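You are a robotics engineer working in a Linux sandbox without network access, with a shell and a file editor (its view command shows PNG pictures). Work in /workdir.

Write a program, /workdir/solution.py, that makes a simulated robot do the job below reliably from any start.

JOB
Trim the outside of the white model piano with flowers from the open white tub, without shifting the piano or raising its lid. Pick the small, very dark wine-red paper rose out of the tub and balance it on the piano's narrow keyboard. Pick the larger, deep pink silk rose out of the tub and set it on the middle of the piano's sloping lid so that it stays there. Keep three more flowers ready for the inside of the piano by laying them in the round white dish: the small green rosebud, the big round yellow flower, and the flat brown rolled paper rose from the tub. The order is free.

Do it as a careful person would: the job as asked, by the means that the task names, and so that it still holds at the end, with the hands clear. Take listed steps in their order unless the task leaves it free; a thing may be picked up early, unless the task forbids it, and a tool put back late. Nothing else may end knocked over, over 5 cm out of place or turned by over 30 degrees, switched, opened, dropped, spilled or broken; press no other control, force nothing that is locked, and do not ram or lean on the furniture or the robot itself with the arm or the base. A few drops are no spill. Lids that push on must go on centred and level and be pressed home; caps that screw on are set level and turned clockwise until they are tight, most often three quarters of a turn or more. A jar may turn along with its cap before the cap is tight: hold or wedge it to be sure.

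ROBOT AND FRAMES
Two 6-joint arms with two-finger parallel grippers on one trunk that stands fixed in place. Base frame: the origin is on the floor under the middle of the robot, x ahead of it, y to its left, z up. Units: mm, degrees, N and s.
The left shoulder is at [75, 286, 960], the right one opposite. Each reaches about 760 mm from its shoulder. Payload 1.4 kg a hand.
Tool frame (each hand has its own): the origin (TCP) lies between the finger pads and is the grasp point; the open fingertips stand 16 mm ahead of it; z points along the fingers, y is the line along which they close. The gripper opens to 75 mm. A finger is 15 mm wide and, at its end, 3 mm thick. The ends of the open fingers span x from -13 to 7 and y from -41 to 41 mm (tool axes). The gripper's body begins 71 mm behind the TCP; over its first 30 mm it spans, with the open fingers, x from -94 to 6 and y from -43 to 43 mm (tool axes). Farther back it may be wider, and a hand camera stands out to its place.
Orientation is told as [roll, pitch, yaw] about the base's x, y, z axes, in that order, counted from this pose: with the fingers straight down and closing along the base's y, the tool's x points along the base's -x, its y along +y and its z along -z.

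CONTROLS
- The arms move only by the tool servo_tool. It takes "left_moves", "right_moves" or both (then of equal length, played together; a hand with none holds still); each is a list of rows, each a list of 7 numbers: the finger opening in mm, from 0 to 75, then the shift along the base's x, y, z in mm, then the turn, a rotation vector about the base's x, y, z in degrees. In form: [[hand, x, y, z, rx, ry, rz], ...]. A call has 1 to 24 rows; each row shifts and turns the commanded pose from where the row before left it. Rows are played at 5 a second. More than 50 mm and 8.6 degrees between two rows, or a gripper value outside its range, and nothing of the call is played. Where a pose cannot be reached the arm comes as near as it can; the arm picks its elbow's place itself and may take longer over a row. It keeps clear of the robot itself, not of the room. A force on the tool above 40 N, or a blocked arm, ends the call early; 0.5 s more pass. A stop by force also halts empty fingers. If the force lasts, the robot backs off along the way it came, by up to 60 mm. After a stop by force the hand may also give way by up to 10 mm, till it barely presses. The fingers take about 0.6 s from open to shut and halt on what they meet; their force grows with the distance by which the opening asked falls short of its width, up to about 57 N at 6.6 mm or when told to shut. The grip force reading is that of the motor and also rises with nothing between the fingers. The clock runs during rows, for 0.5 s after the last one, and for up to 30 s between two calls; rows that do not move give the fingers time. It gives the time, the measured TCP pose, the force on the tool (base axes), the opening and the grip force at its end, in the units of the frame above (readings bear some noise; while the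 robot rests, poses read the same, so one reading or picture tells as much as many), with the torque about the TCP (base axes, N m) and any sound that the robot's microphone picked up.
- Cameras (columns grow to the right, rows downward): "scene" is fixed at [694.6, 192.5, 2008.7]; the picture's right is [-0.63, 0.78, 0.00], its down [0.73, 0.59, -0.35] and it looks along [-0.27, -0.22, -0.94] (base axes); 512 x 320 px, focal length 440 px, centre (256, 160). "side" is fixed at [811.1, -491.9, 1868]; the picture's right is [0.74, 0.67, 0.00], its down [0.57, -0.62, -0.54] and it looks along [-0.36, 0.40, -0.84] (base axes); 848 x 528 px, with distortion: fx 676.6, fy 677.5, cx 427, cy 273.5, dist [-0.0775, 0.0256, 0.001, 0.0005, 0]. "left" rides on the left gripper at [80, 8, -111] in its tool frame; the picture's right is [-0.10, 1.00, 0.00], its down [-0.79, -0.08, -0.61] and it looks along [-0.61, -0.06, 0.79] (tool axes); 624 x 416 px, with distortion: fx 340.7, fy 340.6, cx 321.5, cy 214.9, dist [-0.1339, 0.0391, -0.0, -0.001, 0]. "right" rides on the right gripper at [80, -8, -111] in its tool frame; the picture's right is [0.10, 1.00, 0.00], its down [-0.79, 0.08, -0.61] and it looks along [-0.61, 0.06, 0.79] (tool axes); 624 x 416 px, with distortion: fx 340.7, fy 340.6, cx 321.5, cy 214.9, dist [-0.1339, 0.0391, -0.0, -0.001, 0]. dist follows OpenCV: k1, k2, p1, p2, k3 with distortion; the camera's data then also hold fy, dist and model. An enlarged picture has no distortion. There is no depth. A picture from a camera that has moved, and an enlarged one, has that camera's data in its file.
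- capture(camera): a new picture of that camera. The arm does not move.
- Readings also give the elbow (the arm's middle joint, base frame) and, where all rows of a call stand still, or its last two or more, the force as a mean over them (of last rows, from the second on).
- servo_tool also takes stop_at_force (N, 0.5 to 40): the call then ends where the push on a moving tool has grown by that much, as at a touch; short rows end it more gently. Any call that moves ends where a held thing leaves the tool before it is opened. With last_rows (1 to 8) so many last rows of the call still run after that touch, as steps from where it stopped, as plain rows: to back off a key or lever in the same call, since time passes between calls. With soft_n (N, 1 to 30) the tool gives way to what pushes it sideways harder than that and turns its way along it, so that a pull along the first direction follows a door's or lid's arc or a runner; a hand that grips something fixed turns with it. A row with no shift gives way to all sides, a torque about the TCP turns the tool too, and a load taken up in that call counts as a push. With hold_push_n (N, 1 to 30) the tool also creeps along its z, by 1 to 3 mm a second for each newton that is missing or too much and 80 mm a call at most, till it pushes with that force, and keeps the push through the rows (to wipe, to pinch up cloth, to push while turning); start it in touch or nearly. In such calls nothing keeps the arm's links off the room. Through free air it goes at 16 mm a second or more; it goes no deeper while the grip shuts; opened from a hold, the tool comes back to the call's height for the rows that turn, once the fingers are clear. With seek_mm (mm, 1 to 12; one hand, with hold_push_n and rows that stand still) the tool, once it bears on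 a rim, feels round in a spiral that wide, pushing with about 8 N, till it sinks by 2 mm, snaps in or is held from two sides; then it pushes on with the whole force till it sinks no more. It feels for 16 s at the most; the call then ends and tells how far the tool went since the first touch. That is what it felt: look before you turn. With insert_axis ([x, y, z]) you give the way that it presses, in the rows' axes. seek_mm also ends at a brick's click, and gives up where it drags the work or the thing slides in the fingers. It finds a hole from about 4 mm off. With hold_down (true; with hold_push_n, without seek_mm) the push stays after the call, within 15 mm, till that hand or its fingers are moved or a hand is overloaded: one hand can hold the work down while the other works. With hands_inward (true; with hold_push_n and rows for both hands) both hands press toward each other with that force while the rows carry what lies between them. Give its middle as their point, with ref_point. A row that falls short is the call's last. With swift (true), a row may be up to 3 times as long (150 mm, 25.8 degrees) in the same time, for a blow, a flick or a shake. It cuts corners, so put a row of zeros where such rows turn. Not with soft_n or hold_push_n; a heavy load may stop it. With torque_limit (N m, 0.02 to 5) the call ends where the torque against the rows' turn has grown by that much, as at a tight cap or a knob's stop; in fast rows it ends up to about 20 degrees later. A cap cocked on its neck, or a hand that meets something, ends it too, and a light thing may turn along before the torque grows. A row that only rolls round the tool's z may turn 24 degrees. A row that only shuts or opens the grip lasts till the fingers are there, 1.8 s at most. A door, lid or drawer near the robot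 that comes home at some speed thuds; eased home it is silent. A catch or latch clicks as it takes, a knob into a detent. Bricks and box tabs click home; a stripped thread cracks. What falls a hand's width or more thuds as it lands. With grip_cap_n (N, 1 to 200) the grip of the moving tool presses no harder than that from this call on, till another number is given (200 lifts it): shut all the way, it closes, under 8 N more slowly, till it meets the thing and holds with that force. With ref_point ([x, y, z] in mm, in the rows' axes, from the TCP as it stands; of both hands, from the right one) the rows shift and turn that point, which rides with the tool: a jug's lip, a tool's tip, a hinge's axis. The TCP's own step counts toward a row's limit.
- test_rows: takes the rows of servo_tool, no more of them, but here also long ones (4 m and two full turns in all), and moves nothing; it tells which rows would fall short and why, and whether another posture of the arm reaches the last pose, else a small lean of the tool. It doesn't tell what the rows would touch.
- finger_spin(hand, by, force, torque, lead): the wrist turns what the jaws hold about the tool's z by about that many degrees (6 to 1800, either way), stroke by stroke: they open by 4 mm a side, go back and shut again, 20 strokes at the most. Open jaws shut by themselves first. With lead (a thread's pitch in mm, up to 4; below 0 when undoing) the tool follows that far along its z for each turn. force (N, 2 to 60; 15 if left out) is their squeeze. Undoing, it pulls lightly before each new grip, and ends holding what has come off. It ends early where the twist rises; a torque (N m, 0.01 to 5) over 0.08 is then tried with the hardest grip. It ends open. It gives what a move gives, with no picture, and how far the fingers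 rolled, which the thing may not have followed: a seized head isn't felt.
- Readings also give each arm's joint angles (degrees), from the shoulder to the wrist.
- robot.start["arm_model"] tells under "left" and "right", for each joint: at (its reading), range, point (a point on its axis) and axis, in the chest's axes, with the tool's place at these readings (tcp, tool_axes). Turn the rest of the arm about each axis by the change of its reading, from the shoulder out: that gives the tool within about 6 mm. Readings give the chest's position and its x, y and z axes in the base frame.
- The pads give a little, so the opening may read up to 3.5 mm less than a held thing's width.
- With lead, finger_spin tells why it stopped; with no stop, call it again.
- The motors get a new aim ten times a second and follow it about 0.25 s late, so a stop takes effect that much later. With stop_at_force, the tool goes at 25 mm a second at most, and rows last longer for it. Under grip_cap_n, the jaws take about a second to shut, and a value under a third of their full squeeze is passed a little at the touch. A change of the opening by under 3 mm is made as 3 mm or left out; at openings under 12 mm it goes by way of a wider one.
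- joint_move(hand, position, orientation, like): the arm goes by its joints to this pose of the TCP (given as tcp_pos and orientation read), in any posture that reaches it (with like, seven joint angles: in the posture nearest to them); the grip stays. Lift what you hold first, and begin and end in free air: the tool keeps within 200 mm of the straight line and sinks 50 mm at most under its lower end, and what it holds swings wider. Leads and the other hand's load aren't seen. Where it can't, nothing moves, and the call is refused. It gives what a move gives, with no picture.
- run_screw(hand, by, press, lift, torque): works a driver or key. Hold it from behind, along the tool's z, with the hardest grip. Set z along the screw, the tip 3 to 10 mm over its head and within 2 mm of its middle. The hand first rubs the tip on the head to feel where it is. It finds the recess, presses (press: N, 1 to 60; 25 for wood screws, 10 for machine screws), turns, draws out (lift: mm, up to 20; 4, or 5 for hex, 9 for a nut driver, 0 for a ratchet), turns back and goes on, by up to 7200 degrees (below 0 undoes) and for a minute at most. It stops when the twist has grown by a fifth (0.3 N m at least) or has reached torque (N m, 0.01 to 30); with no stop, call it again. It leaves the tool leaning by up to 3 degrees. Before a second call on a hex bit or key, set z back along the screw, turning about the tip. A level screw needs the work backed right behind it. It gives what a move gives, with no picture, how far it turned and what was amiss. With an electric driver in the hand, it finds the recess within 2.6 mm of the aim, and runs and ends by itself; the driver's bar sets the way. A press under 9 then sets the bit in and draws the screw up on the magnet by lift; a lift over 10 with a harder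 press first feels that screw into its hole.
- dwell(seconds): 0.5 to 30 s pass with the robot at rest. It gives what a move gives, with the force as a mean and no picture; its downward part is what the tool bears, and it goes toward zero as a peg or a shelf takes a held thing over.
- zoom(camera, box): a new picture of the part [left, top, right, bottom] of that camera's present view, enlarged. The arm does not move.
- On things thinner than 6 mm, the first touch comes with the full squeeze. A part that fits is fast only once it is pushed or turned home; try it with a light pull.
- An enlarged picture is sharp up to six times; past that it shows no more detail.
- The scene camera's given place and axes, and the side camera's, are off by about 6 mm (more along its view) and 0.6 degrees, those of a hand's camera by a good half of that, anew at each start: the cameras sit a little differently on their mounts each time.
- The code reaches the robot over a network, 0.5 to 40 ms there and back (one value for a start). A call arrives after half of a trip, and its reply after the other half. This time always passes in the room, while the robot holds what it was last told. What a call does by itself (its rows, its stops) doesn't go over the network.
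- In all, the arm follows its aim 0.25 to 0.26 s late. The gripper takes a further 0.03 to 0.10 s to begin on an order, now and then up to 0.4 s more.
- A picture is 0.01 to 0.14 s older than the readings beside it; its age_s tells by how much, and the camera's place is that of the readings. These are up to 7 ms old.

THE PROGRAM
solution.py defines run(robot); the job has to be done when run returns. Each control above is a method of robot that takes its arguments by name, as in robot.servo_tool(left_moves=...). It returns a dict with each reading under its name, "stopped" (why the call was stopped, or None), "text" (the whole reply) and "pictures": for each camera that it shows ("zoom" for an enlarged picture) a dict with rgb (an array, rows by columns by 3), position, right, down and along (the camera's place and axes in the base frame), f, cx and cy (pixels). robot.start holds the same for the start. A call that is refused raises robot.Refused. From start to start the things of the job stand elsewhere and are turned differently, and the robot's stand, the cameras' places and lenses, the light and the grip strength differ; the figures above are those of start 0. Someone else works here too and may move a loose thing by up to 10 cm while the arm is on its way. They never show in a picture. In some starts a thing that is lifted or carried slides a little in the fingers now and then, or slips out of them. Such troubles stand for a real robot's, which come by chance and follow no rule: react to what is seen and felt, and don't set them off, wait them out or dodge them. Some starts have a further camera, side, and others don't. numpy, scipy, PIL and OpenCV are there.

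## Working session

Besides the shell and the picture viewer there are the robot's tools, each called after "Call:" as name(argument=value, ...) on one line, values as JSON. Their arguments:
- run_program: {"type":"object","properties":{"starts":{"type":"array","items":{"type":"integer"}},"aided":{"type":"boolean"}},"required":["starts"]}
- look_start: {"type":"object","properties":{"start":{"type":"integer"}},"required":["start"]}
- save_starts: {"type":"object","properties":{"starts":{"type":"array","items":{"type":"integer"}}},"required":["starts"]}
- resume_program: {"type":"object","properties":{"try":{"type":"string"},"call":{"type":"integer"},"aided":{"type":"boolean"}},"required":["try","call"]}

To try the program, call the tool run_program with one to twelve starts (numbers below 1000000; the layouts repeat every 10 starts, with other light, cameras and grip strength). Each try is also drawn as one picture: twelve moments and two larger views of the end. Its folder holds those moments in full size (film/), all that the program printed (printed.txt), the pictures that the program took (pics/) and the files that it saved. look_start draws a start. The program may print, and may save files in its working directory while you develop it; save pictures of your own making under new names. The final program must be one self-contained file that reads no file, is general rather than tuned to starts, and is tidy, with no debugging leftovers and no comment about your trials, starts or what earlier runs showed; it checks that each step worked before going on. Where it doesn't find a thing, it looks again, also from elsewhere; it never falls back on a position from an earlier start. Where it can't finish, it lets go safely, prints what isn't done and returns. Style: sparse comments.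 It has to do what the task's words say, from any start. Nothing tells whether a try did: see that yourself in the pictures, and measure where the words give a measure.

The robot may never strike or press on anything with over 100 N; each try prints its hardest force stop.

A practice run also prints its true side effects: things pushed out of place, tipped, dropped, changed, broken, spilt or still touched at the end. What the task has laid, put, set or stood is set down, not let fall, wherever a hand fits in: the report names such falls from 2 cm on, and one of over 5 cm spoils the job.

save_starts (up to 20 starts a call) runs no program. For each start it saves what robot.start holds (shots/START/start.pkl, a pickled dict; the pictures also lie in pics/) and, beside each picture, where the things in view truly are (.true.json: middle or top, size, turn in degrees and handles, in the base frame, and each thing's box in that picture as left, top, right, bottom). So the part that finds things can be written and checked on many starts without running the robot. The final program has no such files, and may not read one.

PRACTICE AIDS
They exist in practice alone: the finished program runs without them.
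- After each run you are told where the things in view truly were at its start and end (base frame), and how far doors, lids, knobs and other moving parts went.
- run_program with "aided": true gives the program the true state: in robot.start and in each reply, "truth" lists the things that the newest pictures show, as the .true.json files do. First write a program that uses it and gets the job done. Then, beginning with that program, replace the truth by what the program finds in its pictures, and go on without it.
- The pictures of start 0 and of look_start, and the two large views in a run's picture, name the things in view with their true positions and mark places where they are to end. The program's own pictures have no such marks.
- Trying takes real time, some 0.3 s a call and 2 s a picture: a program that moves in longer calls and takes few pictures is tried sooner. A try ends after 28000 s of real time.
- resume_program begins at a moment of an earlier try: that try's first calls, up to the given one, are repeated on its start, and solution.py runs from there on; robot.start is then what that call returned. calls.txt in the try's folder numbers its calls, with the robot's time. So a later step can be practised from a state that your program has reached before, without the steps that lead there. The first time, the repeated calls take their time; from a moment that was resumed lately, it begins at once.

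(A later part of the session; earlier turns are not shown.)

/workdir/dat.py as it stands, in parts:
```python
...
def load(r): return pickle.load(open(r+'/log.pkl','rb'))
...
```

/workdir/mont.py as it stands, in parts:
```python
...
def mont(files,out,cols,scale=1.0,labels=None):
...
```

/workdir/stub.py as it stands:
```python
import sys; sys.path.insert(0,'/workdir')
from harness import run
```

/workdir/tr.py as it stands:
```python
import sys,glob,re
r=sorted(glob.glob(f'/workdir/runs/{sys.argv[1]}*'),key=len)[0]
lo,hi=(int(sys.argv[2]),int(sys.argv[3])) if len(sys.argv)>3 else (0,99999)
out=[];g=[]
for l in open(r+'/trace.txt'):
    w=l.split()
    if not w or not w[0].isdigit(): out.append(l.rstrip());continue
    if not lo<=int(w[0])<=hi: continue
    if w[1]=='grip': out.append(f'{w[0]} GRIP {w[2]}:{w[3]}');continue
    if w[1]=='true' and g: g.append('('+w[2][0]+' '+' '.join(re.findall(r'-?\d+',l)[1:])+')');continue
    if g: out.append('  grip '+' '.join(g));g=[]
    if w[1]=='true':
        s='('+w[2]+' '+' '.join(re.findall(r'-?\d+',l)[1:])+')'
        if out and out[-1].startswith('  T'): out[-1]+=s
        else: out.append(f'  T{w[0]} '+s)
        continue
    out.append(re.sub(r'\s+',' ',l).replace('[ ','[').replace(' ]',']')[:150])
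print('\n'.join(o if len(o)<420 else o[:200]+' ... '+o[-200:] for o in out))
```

Call:
run_program(starts=[100,101,102,103,104,105])

```text
start 100: the program ran to its end; ended at 331 s after 254 calls; force stops 0; side effects: none; picture: runs/088_start100/film.png
truly, at the start (base frame, mm): wine-red paper rose middle [584.0, -74.0, 775.0], turned -90.0 degrees; piano keyboard top [483.0, 47.0, 821.0], turned -60.0 degrees; pink silk rose middle [510.0, -100.0, 778.0], turned -90.0 degrees; piano lid top top [592.0, 135.0, 873.0], turned -60.0 degrees; green rosebud middle [377.0, 18.0, 773.0], turned -36.0 degrees; trinket dish middle [329.0, -153.0, 772.0], turned -173.0 degrees; yellow ranunculus middle [309.0, 85.0, 775.0], turned -179.0 degrees; rolled paper rose middle [584.0, -127.0, 771.0], turned -90.0 degrees; tall support block middle [520.0, 68.0, 853.0], turned -60.0 degrees; black tub lid middle [380.0, 260.0, 762.0], turned -90.0 degrees; flower tub middle [530.0, -100.0, 789.0], turned -90.0 degrees; piano lid middle [564.0, 113.0, 873.0], turned to 11.9 degrees (shut 12.0, open 96.0); model piano middle [570.0, 100.0, 808.0], turned -60.0 degrees; tall support block middle [625.0, 129.0, 853.0], turned -60.0 degrees
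truly, at the end (base frame, mm): wine-red paper rose middle [480.0, 47.0, 833.0], turned -118.0 degrees; piano keyboard top [483.0, 47.0, 821.0], turned -60.0 degrees; pink silk rose middle [584.0, 136.0, 887.0], turned -90.0 degrees; piano lid top top [592.0, 135.0, 873.0], turned -60.0 degrees; green rosebud middle [310.0, -143.0, 781.0], turned -112.0 degrees; trinket dish middle [329.0, -153.0, 772.0], turned -173.0 degrees; yellow ranunculus middle [348.0, -150.0, 783.0], turned 148.0 degrees; rolled paper rose middle [325.0, -177.0, 776.0], turned -2.0 degrees; wooden plaque middle [350.0, 600.0, 766.0], turned -90.0 degrees; black tub lid middle [380.0, 260.0, 762.0], turned -90.0 degrees; wooden craft stick middle [350.0, 700.0, 761.0], turned -90.0 degrees; sanding block middle [350.0, 800.0, 776.0], turned -90.0 degrees
truly, parts that move: piano lid turns from 12 (shut) to 96 (open) degrees: 11.9 at the start, 11.9 to 11.9 on the way, 11.9 at the end
all five flowers are in place

start 101: the program ran to its end; ended at 347 s after 277 calls; force stops 0; side effects: none; picture: runs/088_start101/film.png
truly, at the start (base frame, mm): wine-red paper rose middle [534.0, -74.0, 775.0], turned -90.0 degrees; piano keyboard top [433.0, 47.0, 821.0], turned -60.0 degrees; pink silk rose middle [460.0, -100.0, 778.0], turned -90.0 degrees; piano lid top top [542.0, 135.0, 873.0], turned -60.0 degrees; green rosebud middle [316.0, -2.0, 773.0], turned 45.0 degrees; trinket dish middle [280.0, -111.0, 772.0], turned -118.0 degrees; yellow ranunculus middle [304.0, 116.0, 775.0], turned 32.0 degrees; rolled paper rose middle [534.0, -127.0, 771.0], turned -90.0 degrees; tall support block middle [470.0, 68.0, 853.0], turned -60.0 degrees; piano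 lid middle [514.0, 113.0, 873.0], turned to 11.9 degrees (shut 12.0, open 96.0); black tub lid middle [330.0, 260.0, 762.0], turned -90.0 degrees; model piano middle [520.0, 100.0, 808.0], turned -60.0 degrees; tall support block middle [575.0, 129.0, 853.0], turned -60.0 degrees; flower tub middle [480.0, -100.0, 789.0], turned -90.0 degrees; glass mixing mat middle [563.0, 318.0, 762.0], turned -90.0 degrees
truly, at the end (base frame, mm): wine-red paper rose middle [429.0, 46.0, 834.0], turned -107.0 degrees; piano keyboard top [433.0, 47.0, 821.0], turned -60.0 degrees; pink silk rose middle [534.0, 135.0, 887.0], turned -113.0 degrees; piano lid top top [542.0, 135.0, 873.0], turned -60.0 degrees; green rosebud middle [259.0, -105.0, 781.0], turned -19.0 degrees; trinket dish middle [280.0, -111.0, 772.0], turned -117.0 degrees; yellow ranunculus middle [294.0, -98.0, 783.0], turned 13.0 degrees; rolled paper rose middle [279.0, -131.0, 776.0], turned -90.0 degrees; wooden plaque middle [300.0, 600.0, 766.0], turned -90.0 degrees; black tub lid middle [330.0, 260.0, 762.0], turned -90.0 degrees; wooden craft stick middle [300.0, 700.0, 761.0], turned -90.0 degrees; low spacer block middle [563.0, 451.0, 768.0], turned -97.0 degrees; sanding block middle [300.0, 800.0, 776.0], turned -90.0 degrees; glass mixing mat middle [563.0, 318.0, 762.0], turned -90.0 degrees
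truly, parts that move: piano lid turns from 12 (shut) to 96 (open) degrees: 11.9 at the start, 11.9 to 11.9 on the way, 11.9 at the end
the pink silk rose is no longer where it was; looking again
all five flowers are in place

start 102: the program ran to its end; ended at 386 s after 297 calls; force stops 0; side effects: none; picture: runs/088_start102/film.png
truly, at the start (base frame, mm): wine-red paper rose middle [584.0, -74.0, 775.0], turned -90.0 degrees; piano keyboard top [483.0, 47.0, 821.0], turned -60.0 degrees; pink silk rose middle [510.0, -100.0, 778.0], turned -90.0 degrees; piano lid top top [592.0, 135.0, 873.0], turned -60.0 degrees; green rosebud middle [385.0, -13.0, 773.0], turned 98.0 degrees; trinket dish middle [334.0, -121.0, 772.0], turned -123.0 degrees; yellow ranunculus middle [355.0, 51.0, 775.0], turned 101.0 degrees; rolled paper rose middle [584.0, -127.0, 771.0], turned -90.0 degrees; tall support block middle [520.0, 68.0, 853.0], turned -60.0 degrees; black tub lid middle [380.0, 260.0, 762.0], turned -90.0 degrees; piano lid middle [564.0, 113.0, 873.0], turned to 11.9 degrees (shut 12.0, open 96.0); model piano middle [570.0, 100.0, 808.0], turned -60.0 degrees; flower tub middle [530.0, -100.0, 789.0], turned -90.0 degrees; tall support block middle [625.0, 129.0, 853.0], turned -60.0 degrees; glass mixing mat middle [613.0, 318.0, 762.0], turned -90.0 degrees
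truly, at the end (base frame, mm): wine-red paper rose middle [480.0, 45.0, 834.0], turned -112.0 degrees; piano keyboard top [483.0, 47.0, 821.0], turned -60.0 degrees; pink silk rose middle [586.0, 132.0, 888.0], turned -128.0 degrees; piano lid top top [592.0, 135.0, 873.0], turned -60.0 degrees; green rosebud middle [311.0, -116.0, 781.0], turned 35.0 degrees; trinket dish middle [333.0, -122.0, 772.0], turned -121.0 degrees; yellow ranunculus middle [346.0, -116.0, 783.0], turned 26.0 degrees; rolled paper rose middle [328.0, -145.0, 776.0], turned -16.0 degrees; wooden plaque middle [350.0, 600.0, 766.0], turned -90.0 degrees; black tub lid middle [380.0, 260.0, 762.0], turned -90.0 degrees; wooden craft stick middle [350.0, 700.0, 761.0], turned -90.0 degrees; sanding block middle [350.0, 800.0, 776.0], turned -90.0 degrees; low spacer block middle [613.0, 451.0, 768.0], turned -97.0 degrees
truly, parts that move: piano lid turns from 12 (shut) to 96 (open) degrees: 11.9 at the start, 11.9 to 11.9 on the way, 11.9 at the end
the left arm was stopped in row 7 (left hand): the held thing left the tool; the commanded pose is now the measured one; looking again
all five flowers are in place

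start 103: the program ran to its end; ended at 344 s after 258 calls; force stops 0; side effects: none; picture: runs/088_start103/film.png
truly, at the start (base frame, mm): wine-red paper rose middle [584.0, -74.0, 775.0], turned -90.0 degrees; piano keyboard top [483.0, 47.0, 821.0], turned -60.0 degrees; pink silk rose middle [510.0, -100.0, 778.0], turned -90.0 degrees; piano lid top top [592.0, 135.0, 873.0], turned -60.0 degrees; green rosebud middle [382.0, 13.0, 773.0], turned 127.0 degrees; trinket dish middle [359.0, -128.0, 772.0], turned 2.0 degrees; yellow ranunculus middle [354.0, 131.0, 775.0], turned 149.0 degrees; rolled paper rose middle [584.0, -127.0, 771.0], turned -90.0 degrees; black tub lid middle [380.0, 260.0, 762.0], turned -90.0 degrees; tall support block middle [520.0, 68.0, 853.0], turned -60.0 degrees; piano lid middle [564.0, 113.0, 873.0], turned to 11.9 degrees (shut 12.0, open 96.0); model piano middle [570.0, 100.0, 808.0], turned -60.0 degrees; flower tub middle [530.0, -100.0, 789.0], turned -90.0 degrees; tall support block middle [625.0, 129.0, 853.0], turned -60.0 degrees; glass mixing mat middle [613.0, 318.0, 762.0], turned -90.0 degrees
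truly, at the end (base frame, mm): wine-red paper rose middle [479.0, 47.0, 834.0], turned -112.0 degrees; piano keyboard top [483.0, 47.0, 821.0], turned -60.0 degrees; pink silk rose middle [586.0, 134.0, 887.0], turned -45.0 degrees; piano lid top top [592.0, 135.0, 873.0], turned -60.0 degrees; green rosebud middle [340.0, -118.0, 781.0], turned 56.0 degrees; trinket dish middle [359.0, -129.0, 772.0], turned 3.0 degrees; yellow ranunculus middle [377.0, -124.0, 783.0], turned 111.0 degrees; rolled paper rose middle [353.0, -150.0, 776.0], turned -12.0 degrees; wooden plaque middle [350.0, 600.0, 766.0], turned -90.0 degrees; black tub lid middle [380.0, 260.0, 762.0], turned -90.0 degrees; wooden craft stick middle [350.0, 700.0, 761.0], turned -90.0 degrees; sanding block middle [350.0, 800.0, 776.0], turned -90.0 degrees; low spacer block middle [613.0, 451.0, 768.0], turned -97.0 degrees
truly, parts that move: piano lid turns from 12 (shut) to 96 (open) degrees: 11.9 at the start, 11.9 to 11.9 on the way, 11.9 at the end
all five flowers are in place

start 104: the program ran to its end; ended at 382 s after 285 calls; force stops 0; side effects: none; picture: runs/088_start104/film.png
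truly, at the start (base frame, mm): wine-red paper rose middle [584.0, -74.0, 775.0], turned -90.0 degrees; piano keyboard top [483.0, 47.0, 821.0], turned -60.0 degrees; pink silk rose middle [510.0, -100.0, 778.0], turned -90.0 degrees; piano lid top top [592.0, 135.0, 873.0], turned -60.0 degrees; green rosebud middle [384.0, 1.0, 773.0], turned -168.0 degrees; trinket dish middle [359.0, -110.0, 772.0], turned 179.0 degrees; yellow ranunculus middle [387.0, 122.0, 775.0], turned 103.0 degrees; rolled paper rose middle [584.0, -127.0, 771.0], turned -90.0 degrees; tall support block middle [520.0, 68.0, 853.0], turned -60.0 degrees; flower tub middle [530.0, -100.0, 789.0], turned -90.0 degrees; black tub lid middle [380.0, 260.0, 762.0], turned -90.0 degrees; piano lid middle [564.0, 113.0, 873.0], turned to 11.9 degrees (shut 12.0, open 96.0); model piano middle [570.0, 100.0, 808.0], turned -60.0 degrees; tall support block middle [625.0, 129.0, 853.0], turned -60.0 degrees
truly, at the end (base frame, mm): wine-red paper rose middle [479.0, 46.0, 834.0], turned -111.0 degrees; piano keyboard top [483.0, 47.0, 821.0], turned -60.0 degrees; pink silk rose middle [584.0, 133.0, 890.0], turned -22.0 degrees; piano lid top top [592.0, 135.0, 873.0], turned -60.0 degrees; green rosebud middle [333.0, -105.0, 781.0], turned 130.0 degrees; trinket dish middle [354.0, -112.0, 772.0], turned 179.0 degrees; yellow ranunculus middle [369.0, -108.0, 783.0], turned 122.0 degrees; rolled paper rose middle [352.0, -136.0, 776.0], turned -17.0 degrees; wooden plaque middle [350.0, 600.0, 766.0], turned -90.0 degrees; black tub lid middle [380.0, 260.0, 762.0], turned -90.0 degrees; wooden craft stick middle [350.0, 700.0, 761.0], turned -90.0 degrees; sanding block middle [350.0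, 800.0, 776.0], turned -90.0 degrees; low spacer block middle [613.0, 451.0, 768.0], turned -97.0 degrees
truly, parts that move: piano lid turns from 12 (shut) to 96 (open) degrees: 11.9 at the start, 11.9 to 11.9 on the way, 11.9 at the end
the left arm was stopped in row 4 (left hand): the held thing left the tool; the commanded pose is now the measured one; looking again
all five flowers are in place

start 105: the program ran to its end; ended at 462 s after 358 calls; force stops 0; side effects: none; picture: runs/088_start105/film.png
truly, at the start (base frame, mm): wine-red paper rose middle [584.0, -24.0, 775.0], turned -90.0 degrees; piano keyboard top [483.0, 97.0, 821.0], turned -60.0 degrees; pink silk rose middle [510.0, -50.0, 778.0], turned -90.0 degrees; piano lid top top [592.0, 185.0, 873.0], turned -60.0 degrees; green rosebud middle [383.0, 61.0, 773.0], turned 60.0 degrees; trinket dish middle [324.0, -99.0, 772.0], turned -73.0 degrees; yellow ranunculus middle [299.0, 61.0, 775.0], turned -12.0 degrees; rolled paper rose middle [584.0, -77.0, 771.0], turned -90.0 degrees; tall support block middle [520.0, 118.0, 853.0], turned -60.0 degrees; black tub lid middle [380.0, 310.0, 762.0], turned -90.0 degrees; piano lid middle [564.0, 163.0, 873.0], turned to 11.9 degrees (shut 12.0, open 96.0); flower tub middle [530.0, -50.0, 789.0], turned -90.0 degrees; model piano middle [570.0, 150.0, 808.0], turned -60.0 degrees; tall support block middle [625.0, 179.0, 853.0], turned -60.0 degrees
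truly, at the end (base frame, mm): wine-red paper rose middle [481.0, 96.0, 831.0], turned -174.0 degrees; piano keyboard top [483.0, 97.0, 821.0], turned -60.0 degrees; pink silk rose middle [583.0, 183.0, 887.0], turned -77.0 degrees; piano lid top top [592.0, 185.0, 873.0], turned -60.0 degrees; green rosebud middle [304.0, -93.0, 781.0], turned -88.0 degrees; trinket dish middle [324.0, -100.0, 772.0], turned -73.0 degrees; yellow ranunculus middle [342.0, -92.0, 783.0], turned -53.0 degrees; rolled paper rose middle [320.0, -122.0, 776.0], turned -77.0 degrees; black tub lid middle [380.0, 310.0, 762.0], turned -90.0 degrees; wooden plaque middle [350.0, 650.0, 766.0], turned -90.0 degrees; wooden craft stick middle [350.0, 750.0, 761.0], turned -90.0 degrees
truly, parts that move: piano lid turns from 12 (shut) to 96 (open) degrees: 11.9 at the start, 11.9 to 11.9 on the way, 11.9 at the end
the rolled paper rose is no longer where it was; looking again
the right arm was stopped in row 13 (right hand): the held thing left the tool; the commanded pose is now the measured one; looking again
the right arm was stopped in row 5 (right hand): the held thing left the tool; the commanded pose is now the measured one; looking again
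all five flowers are in place
```

View /workdir/runs/088_start105/film.png

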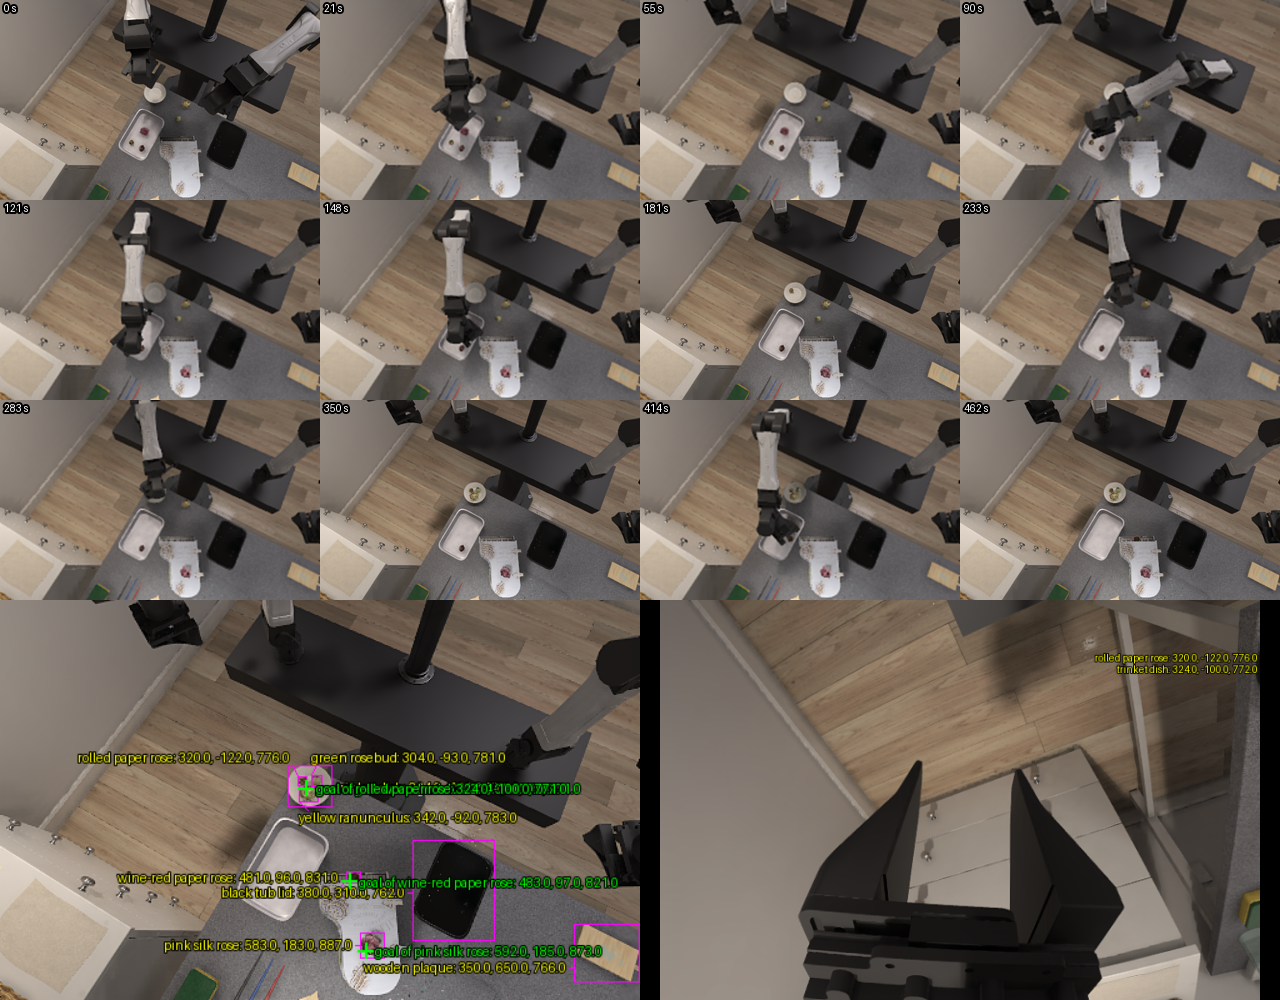

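```bash
cd /workdir && ls runs/088_start105 runs/088_start105/film; ls runs/088_start105/pics | tail -12; tail -30 runs/088_start105/calls.txt | head -30; cat mont.py
```

```text
runs/088_start105:
calls.txt
film
film.png
pics
printed.txt
solution.py

runs/088_start105/film:
00_0s.png
01_21s.png
02_55s.png
03_90s.png
04_121s.png
05_148s.png
06_181s.png
07_233s.png
08_283s.png
09_350s.png
10_414s.png
11_462s.png
389_zoom.json
389_zoom.png
390_zoom.json
390_zoom.png
391_zoom.json
391_zoom.png
392_zoom.json
392_zoom.png
393_zoom.json
393_zoom.png
394_zoom.json
394_zoom.png
329 432.2 s servo_tool
330 432.2 s zoom
331 434.4 s servo_tool
332 434.4 s zoom
333 437.9 s servo_tool
334 437.9 s zoom
335 440.6 s servo_tool
336 440.6 s zoom
337 442.5 s servo_tool
338 443.9 s servo_tool
339 443.9 s zoom
340 445.4 s servo_tool
341 445.4 s zoom
342 446.9 s servo_tool
343 446.9 s zoom
344 448.2 s servo_tool
345 449.4 s servo_tool
346 451.5 s servo_tool
347 453.9 s servo_tool
348 459.4 s servo_tool
349 460.9 s servo_tool
350 461.0 s capture
351 461.0 s zoom
352 461.1 s zoom
353 461.2 s zoom
354 461.3 s zoom
355 461.4 s zoom
356 461.5 s zoom
357 461.6 s zoom
358 461.7 s zoom
import cv2,sys,numpy as np
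def mont(files,out,cols,scale=1.0,labels=None):
    ims=[cv2.imread(f) if isinstance(f,str) else f for f in files]
    ims=[cv2.resize(i,None,fx=scale,fy=scale,interpolation=cv2.INTER_AREA if scale<1 else cv2.INTER_CUBIC) for i in ims]
    h=max(i.shape[0] for i in ims);w=max(i.shape[1] for i in ims)
    rows=(len(ims)+cols-1)//cols
    M=np.zeros((rows*h,cols*w,3),np.uint8)
    for k,i in enumerate(ims):
        r,c=divmod(k,cols)
        M[r*h:r*h+i.shape[0],c*w:c*w+i.shape[1]]=i
        lab=labels[k] if labels else (files[k][-28:] if isinstance(files[k],str) else str(k))
        cv2.putText(M,lab,(c*w+3,r*h+12),0,0.4,(0,255,255),1)
    cv2.imwrite(out,M)
if __name__=='__main__':
    mont(sys.argv[4:],sys.argv[1],int(sys.argv[2]),float(sys.argv[3]))
```

```bash
cd /workdir && cat > ends.py <<'E'
import sys,glob,json,cv2,numpy as np
from mont import mont
ims=[];labs=[]
for pat in sys.argv[1:]:
  for r in sorted(glob.glob(f'runs/{pat}*')):
    fs=sorted(glob.glob(r+'/pics/*_zoom.png'),key=lambda f:int(f.split('/')[-1].split('_')[0]))
    J=[json.load(open(f[:-4]+'.json')) for f in fs]
    hand=[f for f,j in zip(fs,J) if j['position'][2]<1500]
    im=cv2.imread(hand[-1]);h,w=im.shape[:2]
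    im=im[int(h*.2):int(h*.85),int(w*.2):int(w*.8)]
    im=cv2.resize(im,(420,300));im=np.uint8(255*(im/255.)**0.7)
    ims.append(im);labs.append(r[5:])
mont(ims,'v/a.png',3,1.0,labs)
E
python ends.py 088
```

```text
(no output)
```

View /workdir/v/a.png

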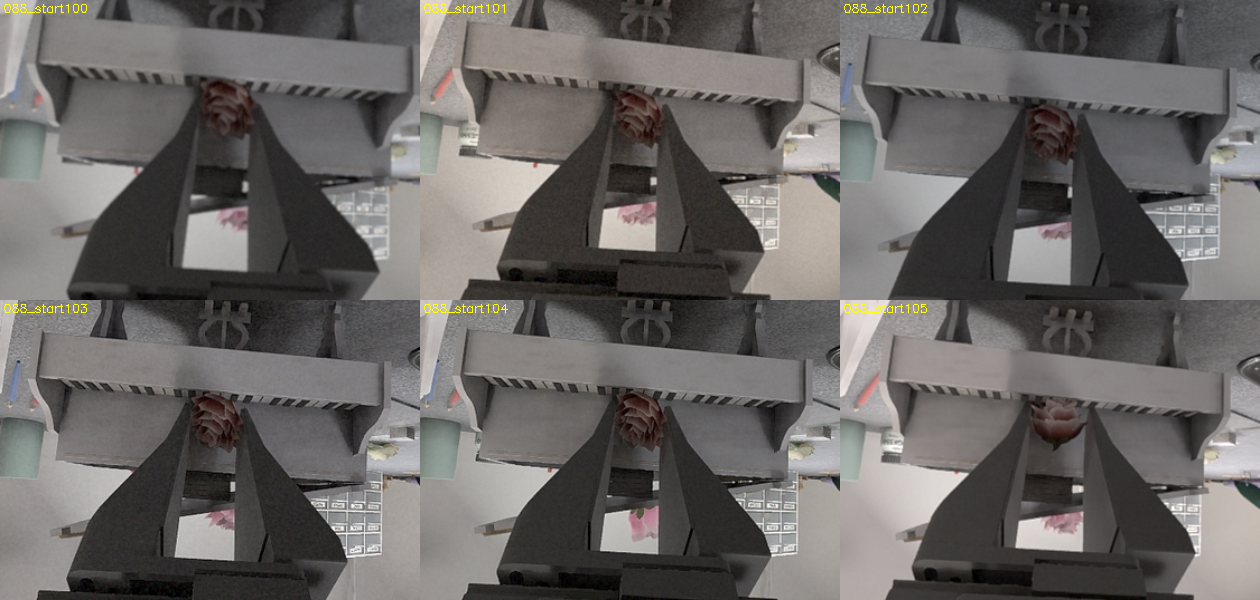

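```bash
cd /workdir && cp solution.py sol_v1.py && cp stub.py solution.py && cat inject.txt
```

```text
{}
```

Call:
run_program(starts=[102,104,105,206,207,208,209,210], aided=true)

```text
start 102: the program ran to its end; ended at 410 s after 297 calls; force stops 0; side effects: none; picture: runs/089_start102/film.png
truly, at the start (base frame, mm): wine-red paper rose middle [584.0, -74.0, 775.0], turned -90.0 degrees; piano keyboard top [483.0, 47.0, 821.0], turned -60.0 degrees; pink silk rose middle [510.0, -100.0, 778.0], turned -90.0 degrees; piano lid top top [592.0, 135.0, 873.0], turned -60.0 degrees; green rosebud middle [385.0, -13.0, 773.0], turned 98.0 degrees; trinket dish middle [334.0, -121.0, 772.0], turned -123.0 degrees; yellow ranunculus middle [355.0, 51.0, 775.0], turned 101.0 degrees; rolled paper rose middle [584.0, -127.0, 771.0], turned -90.0 degrees; tall support block middle [520.0, 68.0, 853.0], turned -60.0 degrees; black tub lid middle [380.0, 260.0, 762.0], turned -90.0 degrees; piano lid middle [564.0, 113.0, 873.0], turned to 11.9 degrees (shut 12.0, open 96.0); model piano middle [570.0, 100.0, 808.0], turned -60.0 degrees; flower tub middle [530.0, -100.0, 789.0], turned -90.0 degrees; tall support block middle [625.0, 129.0, 853.0], turned -60.0 degrees; glass mixing mat middle [613.0, 318.0, 762.0], turned -90.0 degrees
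truly, at the end (base frame, mm): wine-red paper rose middle [480.0, 46.0, 834.0], turned -114.0 degrees; piano keyboard top [483.0, 47.0, 821.0], turned -60.0 degrees; pink silk rose middle [584.0, 132.0, 884.0], turned 108.0 degrees; piano lid top top [592.0, 135.0, 873.0], turned -60.0 degrees; green rosebud middle [314.0, -113.0, 781.0], turned 41.0 degrees; trinket dish middle [337.0, -120.0, 772.0], turned -124.0 degrees; yellow ranunculus middle [351.0, -115.0, 783.0], turned 23.0 degrees; rolled paper rose middle [332.0, -143.0, 776.0], turned -20.0 degrees; wooden plaque middle [350.0, 600.0, 766.0], turned -90.0 degrees; black tub lid middle [380.0, 258.0, 762.0], turned -90.0 degrees; wooden craft stick middle [350.0, 700.0, 761.0], turned -90.0 degrees; sanding block middle [350.0, 800.0, 776.0], turned -90.0 degrees; low spacer block middle [613.0, 451.0, 768.0], turned -97.0 degrees
truly, parts that move: piano lid turns from 12 (shut) to 96 (open) degrees: 11.9 at the start, 11.8 to 11.9 on the way, 11.9 at the end
the left arm was stopped in row 16 (left hand): the held thing left the tool; the commanded pose is now the measured one; looking again
all five flowers are in place

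start 104: the program ran to its end; ended at 406 s after 286 calls; force stops 0; side effects: none; picture: runs/089_start104/film.png
truly, at the start (base frame, mm): wine-red paper rose middle [584.0, -74.0, 775.0], turned -90.0 degrees; piano keyboard top [483.0, 47.0, 821.0], turned -60.0 degrees; pink silk rose middle [510.0, -100.0, 778.0], turned -90.0 degrees; piano lid top top [592.0, 135.0, 873.0], turned -60.0 degrees; green rosebud middle [384.0, 1.0, 773.0], turned -168.0 degrees; trinket dish middle [359.0, -110.0, 772.0], turned 179.0 degrees; yellow ranunculus middle [387.0, 122.0, 775.0], turned 103.0 degrees; rolled paper rose middle [584.0, -127.0, 771.0], turned -90.0 degrees; tall support block middle [520.0, 68.0, 853.0], turned -60.0 degrees; flower tub middle [530.0, -100.0, 789.0], turned -90.0 degrees; black tub lid middle [380.0, 260.0, 762.0], turned -90.0 degrees; piano lid middle [564.0, 113.0, 873.0], turned to 11.9 degrees (shut 12.0, open 96.0); model piano middle [570.0, 100.0, 808.0], turned -60.0 degrees; tall support block middle [625.0, 129.0, 853.0], turned -60.0 degrees
truly, at the end (base frame, mm): wine-red paper rose middle [480.0, 45.0, 834.0], turned -110.0 degrees; piano keyboard top [482.0, 47.0, 821.0], turned -60.0 degrees; pink silk rose middle [584.0, 133.0, 887.0], turned -66.0 degrees; piano lid top top [591.0, 135.0, 873.0], turned -60.0 degrees; green rosebud middle [335.0, -106.0, 781.0], turned 136.0 degrees; trinket dish middle [357.0, -111.0, 772.0], turned -179.0 degrees; yellow ranunculus middle [373.0, -104.0, 783.0], turned 133.0 degrees; rolled paper rose middle [356.0, -132.0, 779.0], turned -157.0 degrees; wooden plaque middle [350.0, 600.0, 766.0], turned -90.0 degrees; black tub lid middle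 [380.0, 260.0, 762.0], turned -90.0 degrees; wooden craft stick middle [350.0, 700.0, 761.0], turned -90.0 degrees; sanding block middle [350.0, 800.0, 776.0], turned -90.0 degrees; low spacer block middle [613.0, 451.0, 768.0], turned -97.0 degrees
truly, parts that move: piano lid turns from 12 (shut) to 96 (open) degrees: 11.9 at the start, 11.9 to 11.9 on the way, 11.9 at the end
the right arm was stopped in row 11 (right hand): the held thing left the tool; the commanded pose is now the measured one; looking again
all five flowers are in place

start 105: the program ran to its end; ended at 365 s after 274 calls; force stops 0; side effects: none; picture: runs/089_start105/film.png
truly, at the start (base frame, mm): wine-red paper rose middle [584.0, -24.0, 775.0], turned -90.0 degrees; piano keyboard top [483.0, 97.0, 821.0], turned -60.0 degrees; pink silk rose middle [510.0, -50.0, 778.0], turned -90.0 degrees; piano lid top top [592.0, 185.0, 873.0], turned -60.0 degrees; green rosebud middle [383.0, 61.0, 773.0], turned 60.0 degrees; trinket dish middle [324.0, -99.0, 772.0], turned -73.0 degrees; yellow ranunculus middle [299.0, 61.0, 775.0], turned -12.0 degrees; rolled paper rose middle [584.0, -77.0, 771.0], turned -90.0 degrees; tall support block middle [520.0, 118.0, 853.0], turned -60.0 degrees; black tub lid middle [380.0, 310.0, 762.0], turned -90.0 degrees; piano lid middle [564.0, 163.0, 873.0], turned to 11.9 degrees (shut 12.0, open 96.0); flower tub middle [530.0, -50.0, 789.0], turned -90.0 degrees; model piano middle [570.0, 150.0, 808.0], turned -60.0 degrees; tall support block middle [625.0, 179.0, 853.0], turned -60.0 degrees
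truly, at the end (base frame, mm): wine-red paper rose middle [481.0, 96.0, 833.0], turned -117.0 degrees; piano keyboard top [483.0, 97.0, 821.0], turned -60.0 degrees; pink silk rose middle [585.0, 185.0, 887.0], turned -75.0 degrees; piano lid top top [592.0, 185.0, 873.0], turned -60.0 degrees; green rosebud middle [303.0, -92.0, 781.0], turned -8.0 degrees; trinket dish middle [324.0, -99.0, 772.0], turned -73.0 degrees; yellow ranunculus middle [339.0, -91.0, 783.0], turned -42.0 degrees; rolled paper rose middle [321.0, -120.0, 776.0], turned -9.0 degrees; black tub lid middle [380.0, 310.0, 762.0], turned -90.0 degrees; wooden plaque middle [350.0, 650.0, 766.0], turned -90.0 degrees; wooden craft stick middle [350.0, 750.0, 761.0], turned -90.0 degrees
truly, parts that move: piano lid turns from 12 (shut) to 96 (open) degrees: 11.9 at the start, 11.9 to 11.9 on the way, 11.9 at the end
all five flowers are in place

start 206: the program ran to its end; ended at 357 s after 253 calls; force stops 0; side effects: none; picture: runs/089_start206/film.png
truly, at the start (base frame, mm): wine-red paper rose middle [584.0, -74.0, 775.0], turned -90.0 degrees; piano keyboard top [483.0, 47.0, 821.0], turned -60.0 degrees; pink silk rose middle [510.0, -100.0, 778.0], turned -90.0 degrees; piano lid top top [592.0, 135.0, 873.0], turned -60.0 degrees; green rosebud middle [364.0, 4.0, 773.0], turned -172.0 degrees; trinket dish middle [317.0, -99.0, 772.0], turned 79.0 degrees; yellow ranunculus middle [325.0, 89.0, 775.0], turned -108.0 degrees; rolled paper rose middle [584.0, -127.0, 771.0], turned -90.0 degrees; tall support block middle [520.0, 68.0, 853.0], turned -60.0 degrees; black tub lid middle [380.0, 260.0, 762.0], turned -90.0 degrees; piano lid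 middle [564.0, 113.0, 873.0], turned to 11.9 degrees (shut 12.0, open 96.0); model piano middle [570.0, 100.0, 808.0], turned -60.0 degrees; flower tub middle [530.0, -100.0, 789.0], turned -90.0 degrees; tall support block middle [625.0, 129.0, 853.0], turned -60.0 degrees; glass mixing mat middle [613.0, 318.0, 762.0], turned -90.0 degrees
truly, at the end (base frame, mm): wine-red paper rose middle [479.0, 46.0, 834.0], turned -110.0 degrees; piano keyboard top [483.0, 47.0, 821.0], turned -60.0 degrees; pink silk rose middle [587.0, 135.0, 887.0], turned -94.0 degrees; piano lid top top [592.0, 135.0, 873.0], turned -60.0 degrees; green rosebud middle [294.0, -96.0, 781.0], turned 125.0 degrees; trinket dish middle [317.0, -100.0, 772.0], turned 79.0 degrees; yellow ranunculus middle [330.0, -91.0, 783.0], turned -126.0 degrees; rolled paper rose middle [315.0, -122.0, 776.0], turned -2.0 degrees; wooden plaque middle [350.0, 600.0, 766.0], turned -90.0 degrees; black tub lid middle [380.0, 260.0, 762.0], turned -90.0 degrees; wooden craft stick middle [350.0, 700.0, 761.0], turned -90.0 degrees; sanding block middle [350.0, 800.0, 776.0], turned -90.0 degrees; low spacer block middle [613.0, 451.0, 768.0], turned -97.0 degrees
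truly, parts that move: piano lid turns from 12 (shut) to 96 (open) degrees: 11.9 at the start, 11.9 to 11.9 on the way, 11.9 at the end
all five flowers are in place

start 207: the program ran to its end; ended at 338 s after 254 calls; force stops 0; side effects: none; picture: runs/089_start207/film.png
truly, at the start (base frame, mm): wine-red paper rose middle [584.0, -24.0, 775.0], turned -90.0 degrees; piano keyboard top [483.0, 97.0, 821.0], turned -60.0 degrees; pink silk rose middle [510.0, -50.0, 778.0], turned -90.0 degrees; piano lid top top [591.0, 185.0, 873.0], turned -60.0 degrees; green rosebud middle [394.0, 92.0, 773.0], turned -12.0 degrees; trinket dish middle [337.0, -88.0, 772.0], turned 72.0 degrees; yellow ranunculus middle [334.0, 27.0, 775.0], turned -157.0 degrees; rolled paper rose middle [584.0, -77.0, 771.0], turned -90.0 degrees; tall support block middle [520.0, 118.0, 853.0], turned -60.0 degrees; piano lid middle [564.0, 163.0, 873.0], turned to 11.9 degrees (shut 12.0, open 96.0); black tub lid middle [380.0, 310.0, 762.0], turned -90.0 degrees; model piano middle [570.0, 150.0, 808.0], turned -60.0 degrees; flower tub middle [530.0, -50.0, 789.0], turned -90.0 degrees; tall support block middle [625.0, 179.0, 853.0], turned -60.0 degrees
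truly, at the end (base frame, mm): wine-red paper rose middle [481.0, 94.0, 834.0], turned -111.0 degrees; piano keyboard top [483.0, 97.0, 821.0], turned -60.0 degrees; pink silk rose middle [587.0, 185.0, 887.0], turned -84.0 degrees; piano lid top top [591.0, 185.0, 873.0], turned -60.0 degrees; green rosebud middle [315.0, -85.0, 781.0], turned -85.0 degrees; trinket dish middle [337.0, -90.0, 772.0], turned 74.0 degrees; yellow ranunculus middle [353.0, -86.0, 783.0], turned 173.0 degrees; rolled paper rose middle [333.0, -113.0, 776.0], turned 0.0 degrees; black tub lid middle [380.0, 310.0, 762.0], turned -90.0 degrees; wooden plaque middle [350.0, 650.0, 766.0], turned -90.0 degrees; wooden craft stick middle [350.0, 750.0, 761.0], turned -90.0 degrees
truly, parts that move: piano lid turns from 12 (shut) to 96 (open) degrees: 11.9 at the start, 11.9 to 11.9 on the way, 11.9 at the end
all five flowers are in place

start 208: the program ran to its end; ended at 360 s after 254 calls; force stops 0; side effects: none; picture: runs/089_start208/film.png
truly, at the start (base frame, mm): wine-red paper rose middle [584.0, -74.0, 775.0], turned -90.0 degrees; piano keyboard top [483.0, 47.0, 821.0], turned -60.0 degrees; pink silk rose middle [510.0, -100.0, 778.0], turned -90.0 degrees; piano lid top top [592.0, 135.0, 873.0], turned -60.0 degrees; green rosebud middle [375.0, -30.0, 773.0], turned -69.0 degrees; trinket dish middle [354.0, -141.0, 772.0], turned 93.0 degrees; yellow ranunculus middle [336.0, 127.0, 775.0], turned 81.0 degrees; rolled paper rose middle [584.0, -127.0, 771.0], turned -90.0 degrees; black tub lid middle [380.0, 260.0, 762.0], turned -90.0 degrees; tall support block middle [520.0, 68.0, 853.0], turned -60.0 degrees; piano lid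 middle [564.0, 113.0, 873.0], turned to 11.9 degrees (shut 12.0, open 96.0); model piano middle [570.0, 100.0, 808.0], turned -60.0 degrees; flower tub middle [530.0, -100.0, 789.0], turned -90.0 degrees; tall support block middle [625.0, 129.0, 853.0], turned -60.0 degrees; glass mixing mat middle [613.0, 318.0, 762.0], turned -90.0 degrees
truly, at the end (base frame, mm): wine-red paper rose middle [480.0, 46.0, 834.0], turned -114.0 degrees; piano keyboard top [483.0, 47.0, 821.0], turned -60.0 degrees; pink silk rose middle [587.0, 132.0, 888.0], turned -67.0 degrees; piano lid top top [592.0, 135.0, 873.0], turned -60.0 degrees; green rosebud middle [327.0, -140.0, 781.0], turned -129.0 degrees; trinket dish middle [350.0, -143.0, 772.0], turned 97.0 degrees; yellow ranunculus middle [362.0, -139.0, 783.0], turned 43.0 degrees; rolled paper rose middle [343.0, -167.0, 776.0], turned -11.0 degrees; wooden plaque middle [350.0, 600.0, 766.0], turned -90.0 degrees; black tub lid middle [380.0, 260.0, 762.0], turned -90.0 degrees; wooden craft stick middle [350.0, 700.0, 761.0], turned -90.0 degrees; sanding block middle [350.0, 800.0, 776.0], turned -90.0 degrees; low spacer block middle [613.0, 451.0, 768.0], turned -97.0 degrees
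truly, parts that move: piano lid turns from 12 (shut) to 96 (open) degrees: 11.9 at the start, 11.9 to 11.9 on the way, 11.9 at the end
all five flowers are in place

start 209: the program ran to its end; ended at 389 s after 295 calls; force stops 0; side effects: none; picture: runs/089_start209/film.png
truly, at the start (base frame, mm): wine-red paper rose middle [584.0, -124.0, 775.0], turned -90.0 degrees; piano keyboard top [483.0, -3.0, 821.0], turned -60.0 degrees; pink silk rose middle [510.0, -150.0, 778.0], turned -90.0 degrees; piano lid top top [592.0, 85.0, 873.0], turned -60.0 degrees; green rosebud middle [392.0, -55.0, 773.0], turned -53.0 degrees; trinket dish middle [319.0, -156.0, 772.0], turned -170.0 degrees; yellow ranunculus middle [306.0, 37.0, 775.0], turned 39.0 degrees; rolled paper rose middle [584.0, -177.0, 771.0], turned -90.0 degrees; tall support block middle [520.0, 18.0, 853.0], turned -60.0 degrees; black tub lid middle [380.0, 210.0, 762.0], turned -90.0 degrees; flower tub middle [530.0, -150.0, 789.0], turned -90.0 degrees; piano lid middle [564.0, 63.0, 873.0], turned to 11.9 degrees (shut 12.0, open 96.0); model piano middle [570.0, 50.0, 808.0], turned -60.0 degrees; tall support block middle [625.0, 79.0, 853.0], turned -60.0 degrees
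truly, at the end (base frame, mm): wine-red paper rose middle [472.0, 10.0, 833.0], turned -117.0 degrees; piano keyboard top [483.0, -3.0, 821.0], turned -60.0 degrees; pink silk rose middle [584.0, 84.0, 887.0], turned -97.0 degrees; piano lid top top [592.0, 85.0, 873.0], turned -60.0 degrees; green rosebud middle [300.0, -146.0, 781.0], turned -117.0 degrees; trinket dish middle [318.0, -156.0, 772.0], turned -170.0 degrees; yellow ranunculus middle [333.0, -151.0, 783.0], turned -50.0 degrees; rolled paper rose middle [310.0, -178.0, 776.0], turned -18.0 degrees; wooden plaque middle [350.0, 550.0, 766.0], turned -90.0 degrees; wooden craft stick middle [350.0, 650.0, 761.0], turned -90.0 degrees; black tub lid middle [380.0, 210.0, 762.0], turned -90.0 degrees; sanding block middle [350.0, 750.0, 776.0], turned -90.0 degrees; low spacer block middle [613.0, 401.0, 768.0], turned -97.0 degrees
truly, parts that move: piano lid turns from 12 (shut) to 96 (open) degrees: 11.9 at the start, 11.9 to 11.9 on the way, 11.9 at the end
the right arm was stopped in row 10 (right hand): the held thing left the tool; the commanded pose is now the measured one; looking again
all five flowers are in place

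start 210: the program ran to its end; ended at 340 s after 252 calls; force stops 0; side effects: none; picture: runs/089_start210/film.png
truly, at the start (base frame, mm): wine-red paper rose middle [584.0, -74.0, 775.0], turned -90.0 degrees; piano keyboard top [483.0, 47.0, 821.0], turned -60.0 degrees; pink silk rose middle [510.0, -100.0, 778.0], turned -90.0 degrees; piano lid top top [592.0, 135.0, 873.0], turned -60.0 degrees; green rosebud middle [377.0, 18.0, 773.0], turned -36.0 degrees; trinket dish middle [329.0, -153.0, 772.0], turned -173.0 degrees; yellow ranunculus middle [309.0, 85.0, 775.0], turned -179.0 degrees; rolled paper rose middle [584.0, -127.0, 771.0], turned -90.0 degrees; tall support block middle [520.0, 68.0, 853.0], turned -60.0 degrees; black tub lid middle [380.0, 260.0, 762.0], turned -90.0 degrees; piano lid middle [564.0, 113.0, 873.0], turned to 11.9 degrees (shut 12.0, open 96.0); model piano middle [570.0, 100.0, 808.0], turned -60.0 degrees; flower tub middle [530.0, -100.0, 789.0], turned -90.0 degrees; glass mixing mat middle [613.0, 318.0, 762.0], turned -90.0 degrees
truly, at the end (base frame, mm): wine-red paper rose middle [482.0, 43.0, 834.0], turned -116.0 degrees; piano keyboard top [483.0, 47.0, 821.0], turned -60.0 degrees; pink silk rose middle [584.0, 136.0, 887.0], turned -107.0 degrees; piano lid top top [592.0, 135.0, 873.0], turned -60.0 degrees; green rosebud middle [311.0, -144.0, 781.0], turned -110.0 degrees; trinket dish middle [329.0, -153.0, 772.0], turned -173.0 degrees; yellow ranunculus middle [346.0, -153.0, 783.0], turned 136.0 degrees; rolled paper rose middle [324.0, -176.0, 776.0], turned -13.0 degrees; wooden plaque middle [350.0, 600.0, 766.0], turned -90.0 degrees; black tub lid middle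 [380.0, 260.0, 762.0], turned -90.0 degrees; wooden craft stick middle [350.0, 700.0, 761.0], turned -90.0 degrees; sanding block middle [350.0, 800.0, 776.0], turned -90.0 degrees
truly, parts that move: piano lid turns from 12 (shut) to 96 (open) degrees: 11.9 at the start, 11.9 to 11.9 on the way, 11.9 at the end
all five flowers are in place
```

```bash
cd /workdir && cp sol_v1.py solution.py && for r in runs/089*; do echo "$r: $(grep -E 'PLAN|grip|PRINT the' $r/trace.txt | awk '{ if($2=="PLAN") printf "| %s ", substr($3,1,4); else if($2=="grip") printf "%s:%s ", $3,$4; else printf "[%s] ", $1}')"; done
```

```text
runs/089_start102: | pink 33.3:3.1 [77] | pink 35.3:2.3 | roll 23.6:5.7 | gree 23.0:1.8 | yell 32.9:2.0 | wine 21.8:3.0 
runs/089_start104: | pink 35.7:2.7 | roll 23.8:4.0 [111] | roll 15.6:4.3 | gree 20.9:4.6 | yell 30.0:4.9 | wine 24.1:1.9 
runs/089_start105: | pink 37.2:2.3 | roll 23.2:5.7 | gree 23.1:3.4 | yell 33.9:2.9 | wine 26.0:0.9 24.2:2.0 
runs/089_start206: | pink 33.3:2.5 | roll 23.0:5.8 | gree 23.4:2.4 | yell 31.4:2.8 | wine 26.2:0.4 24.6:1.6 
runs/089_start207: | pink 34.2:2.6 | roll 23.3:5.6 | gree 21.5:2.5 | yell 28.0:5.7 | wine 22.1:3.2 
runs/089_start208: | pink 35.6:3.4 | roll 23.2:6.3 | gree 21.8:3.2 | yell 30.8:3.1 | wine 22.2:2.4 
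runs/089_start209: | pink 35.6:2.1 | roll 23.4:6.3 | gree 19.5:3.5 | yell 34.0:3.0 [196] | yell 36.0:2.2 | wine 22.1:2.8 
runs/089_start210: | pink 34.4:2.9 | roll 23.6:6.2 | gree 20.6:2.9 | yell 35.5:2.0 | wine 23.8:1.8 
```

```bash
cd /workdir && python tr.py 089_start102 70 150 | grep -v "sighted\|^[0-9]* place\|@" | cut -c1-260; python tr.py 089_start104 108 150 | grep -v "sighted\|^[0-9]* place\|@" | cut -c1-260
```

```text
72 GRIP 33.3:3.1
  T74 (pink 509 -101 849 -89 5)
76 STOPPED stopped in row 16 (left hand): the held thing left the tool; the commanded pose is now the measured one 
  T76 (pink 357 173 771 103 161)
77 PRINT the left arm was stopped in row 16 (left hand): the held thing left the tool; the commanded pose is now the measured one; looking again 
88 PLAN pink silk rose left (20, 0) 60 bite 11.0 1.9 0.6 [581. 129.3 875.1] 
93 pick 35.0 off [-0.3 0. 1.2] 
95 pick 29.0 off [-1.4 -0.1 -1.4] 
97 pick 8 off [0.8 -0.7 -0.1] 
99 pick 0 off [0.9 -0.7 0.5] 
  T100 (pink 359 174 771 104 161)(pink 359 175 771 104 161)
104 GRIP 35.3:2.3
  T106 (pink 356 175 884 104 162)
  T108 (pink 584 133 921 108 151)
109 check piano 0.52 0.71 [-0.8 2. 0.] 
  T110 (pink 583 133 895 109 152)
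  T112 (pink 583 133 890 109 152)
  T114 (pink 582 133 883 109 153)(pink 584 132 885 109 152)
  T116 (pink 584 132 884 108 151)
128 PLAN rolled paper rose right (25, -6) 33 bite 1.0 8.8 5.5 [322.6 -144.2 770.] 
133 pick 35.0 off [0.8 -1.2 1.8] 
137 pick 11.5 off [-0.8 1.4 -1.8] 
142 pick 8 off [-0.1 0.5 -0.4] 
145 pick 0 off [0.9 0.8 0.2] 
149 GRIP 23.6:5.7
  T108 (rolled 586 -126 847 -90 1)
110 STOPPED stopped in row 11 (right hand): the held thing left the tool; the commanded pose is now the measured one 
  T110 (rolled 480 -104 774 38 77)(rolled 481 -104 774 45 76)
111 PRINT the right arm was stopped in row 11 (right hand): the held thing left the tool; the commanded pose is now the measured one; looking again 
120 PLAN rolled paper rose right (0, 0) 38 bite 3.0 5.6 5.9 [350.5 -130.7 769.3] 
125 pick 35.0 off [-0.7 0.3 -0.7] 
127 pick 13.5 off [-1. 1.3 -0.4] 
129 pick 8 off [-0.8 -1.4 -2.7] 
136 pick 0 off [-1.1 -2. -0.1] 
  T138 (wine 585 -73 775 -91 0)(rolled 476 -103 777 -38 98)(tub 530 -98 789 -91 0)
141 GRIP 15.6:4.3
  T143 (rolled 478 -102 855 -37 97)
  T145 (rolled 354 -139 816 57 98)
147 check dish 0.62 1.0 [0.1 0.1 0.] 
  T148 (rolled 354 -138 795 57 97)
  T150 (rolled 355 -138 789 57 97)
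```

```bash
cd /workdir && python rel.py pw 067 074 075 076 077 081 089 2>/dev/null | tr '|' '\n' | grep -E "tilt ([3-9][0-9]|1[0-9][0-9])>" | cut -c1-170; echo; grep -h "true \(pink\|wine\)" runs/0[678]*/trace.txt | python -c "
import sys,re,collections
R=collections.defaultdict(list)
for l in sys.stdin:
    v=re.findall(r'-?\d+',l.split('[')[1]);x,y,z,yaw,t=map(int,v)
    if z<783: R[l.split()[2]].append((t//10*10,z))
for k,v in R.items(): print(k,sorted(collections.Counter(v).items()))
"
```

```text
074_start16 pink est 5.3 drop 0 tilt 150>150>150 move 0 
 pink est 4.0 drop 6 tilt 155>156>156 move 0 
 wine est 4.4 drop 7 tilt 84>67>67 move 4 y -17.8 (off 0.1) > -14.9 z 20
074_start18 pink est 4.5 drop 4 tilt 77>78>78 move 1

wine [((0, 775), 85), ((0, 776), 1), ((10, 775), 5), ((20, 772), 1), ((20, 774), 1), ((20, 775), 2), ((60, 778), 1), ((70, 776), 1), ((80, 776), 1), ((80, 777), 1), ((150, 769), 6)]
pink [((0, 775), 2), ((0, 778), 54), ((0, 779), 6), ((0, 780), 2), ((0, 781), 2), ((10, 778), 3), ((10, 779), 3), ((10, 781), 1), ((40, 780), 1), ((50, 781), 4), ((50, 782), 3), ((160, 771), 3)]
```

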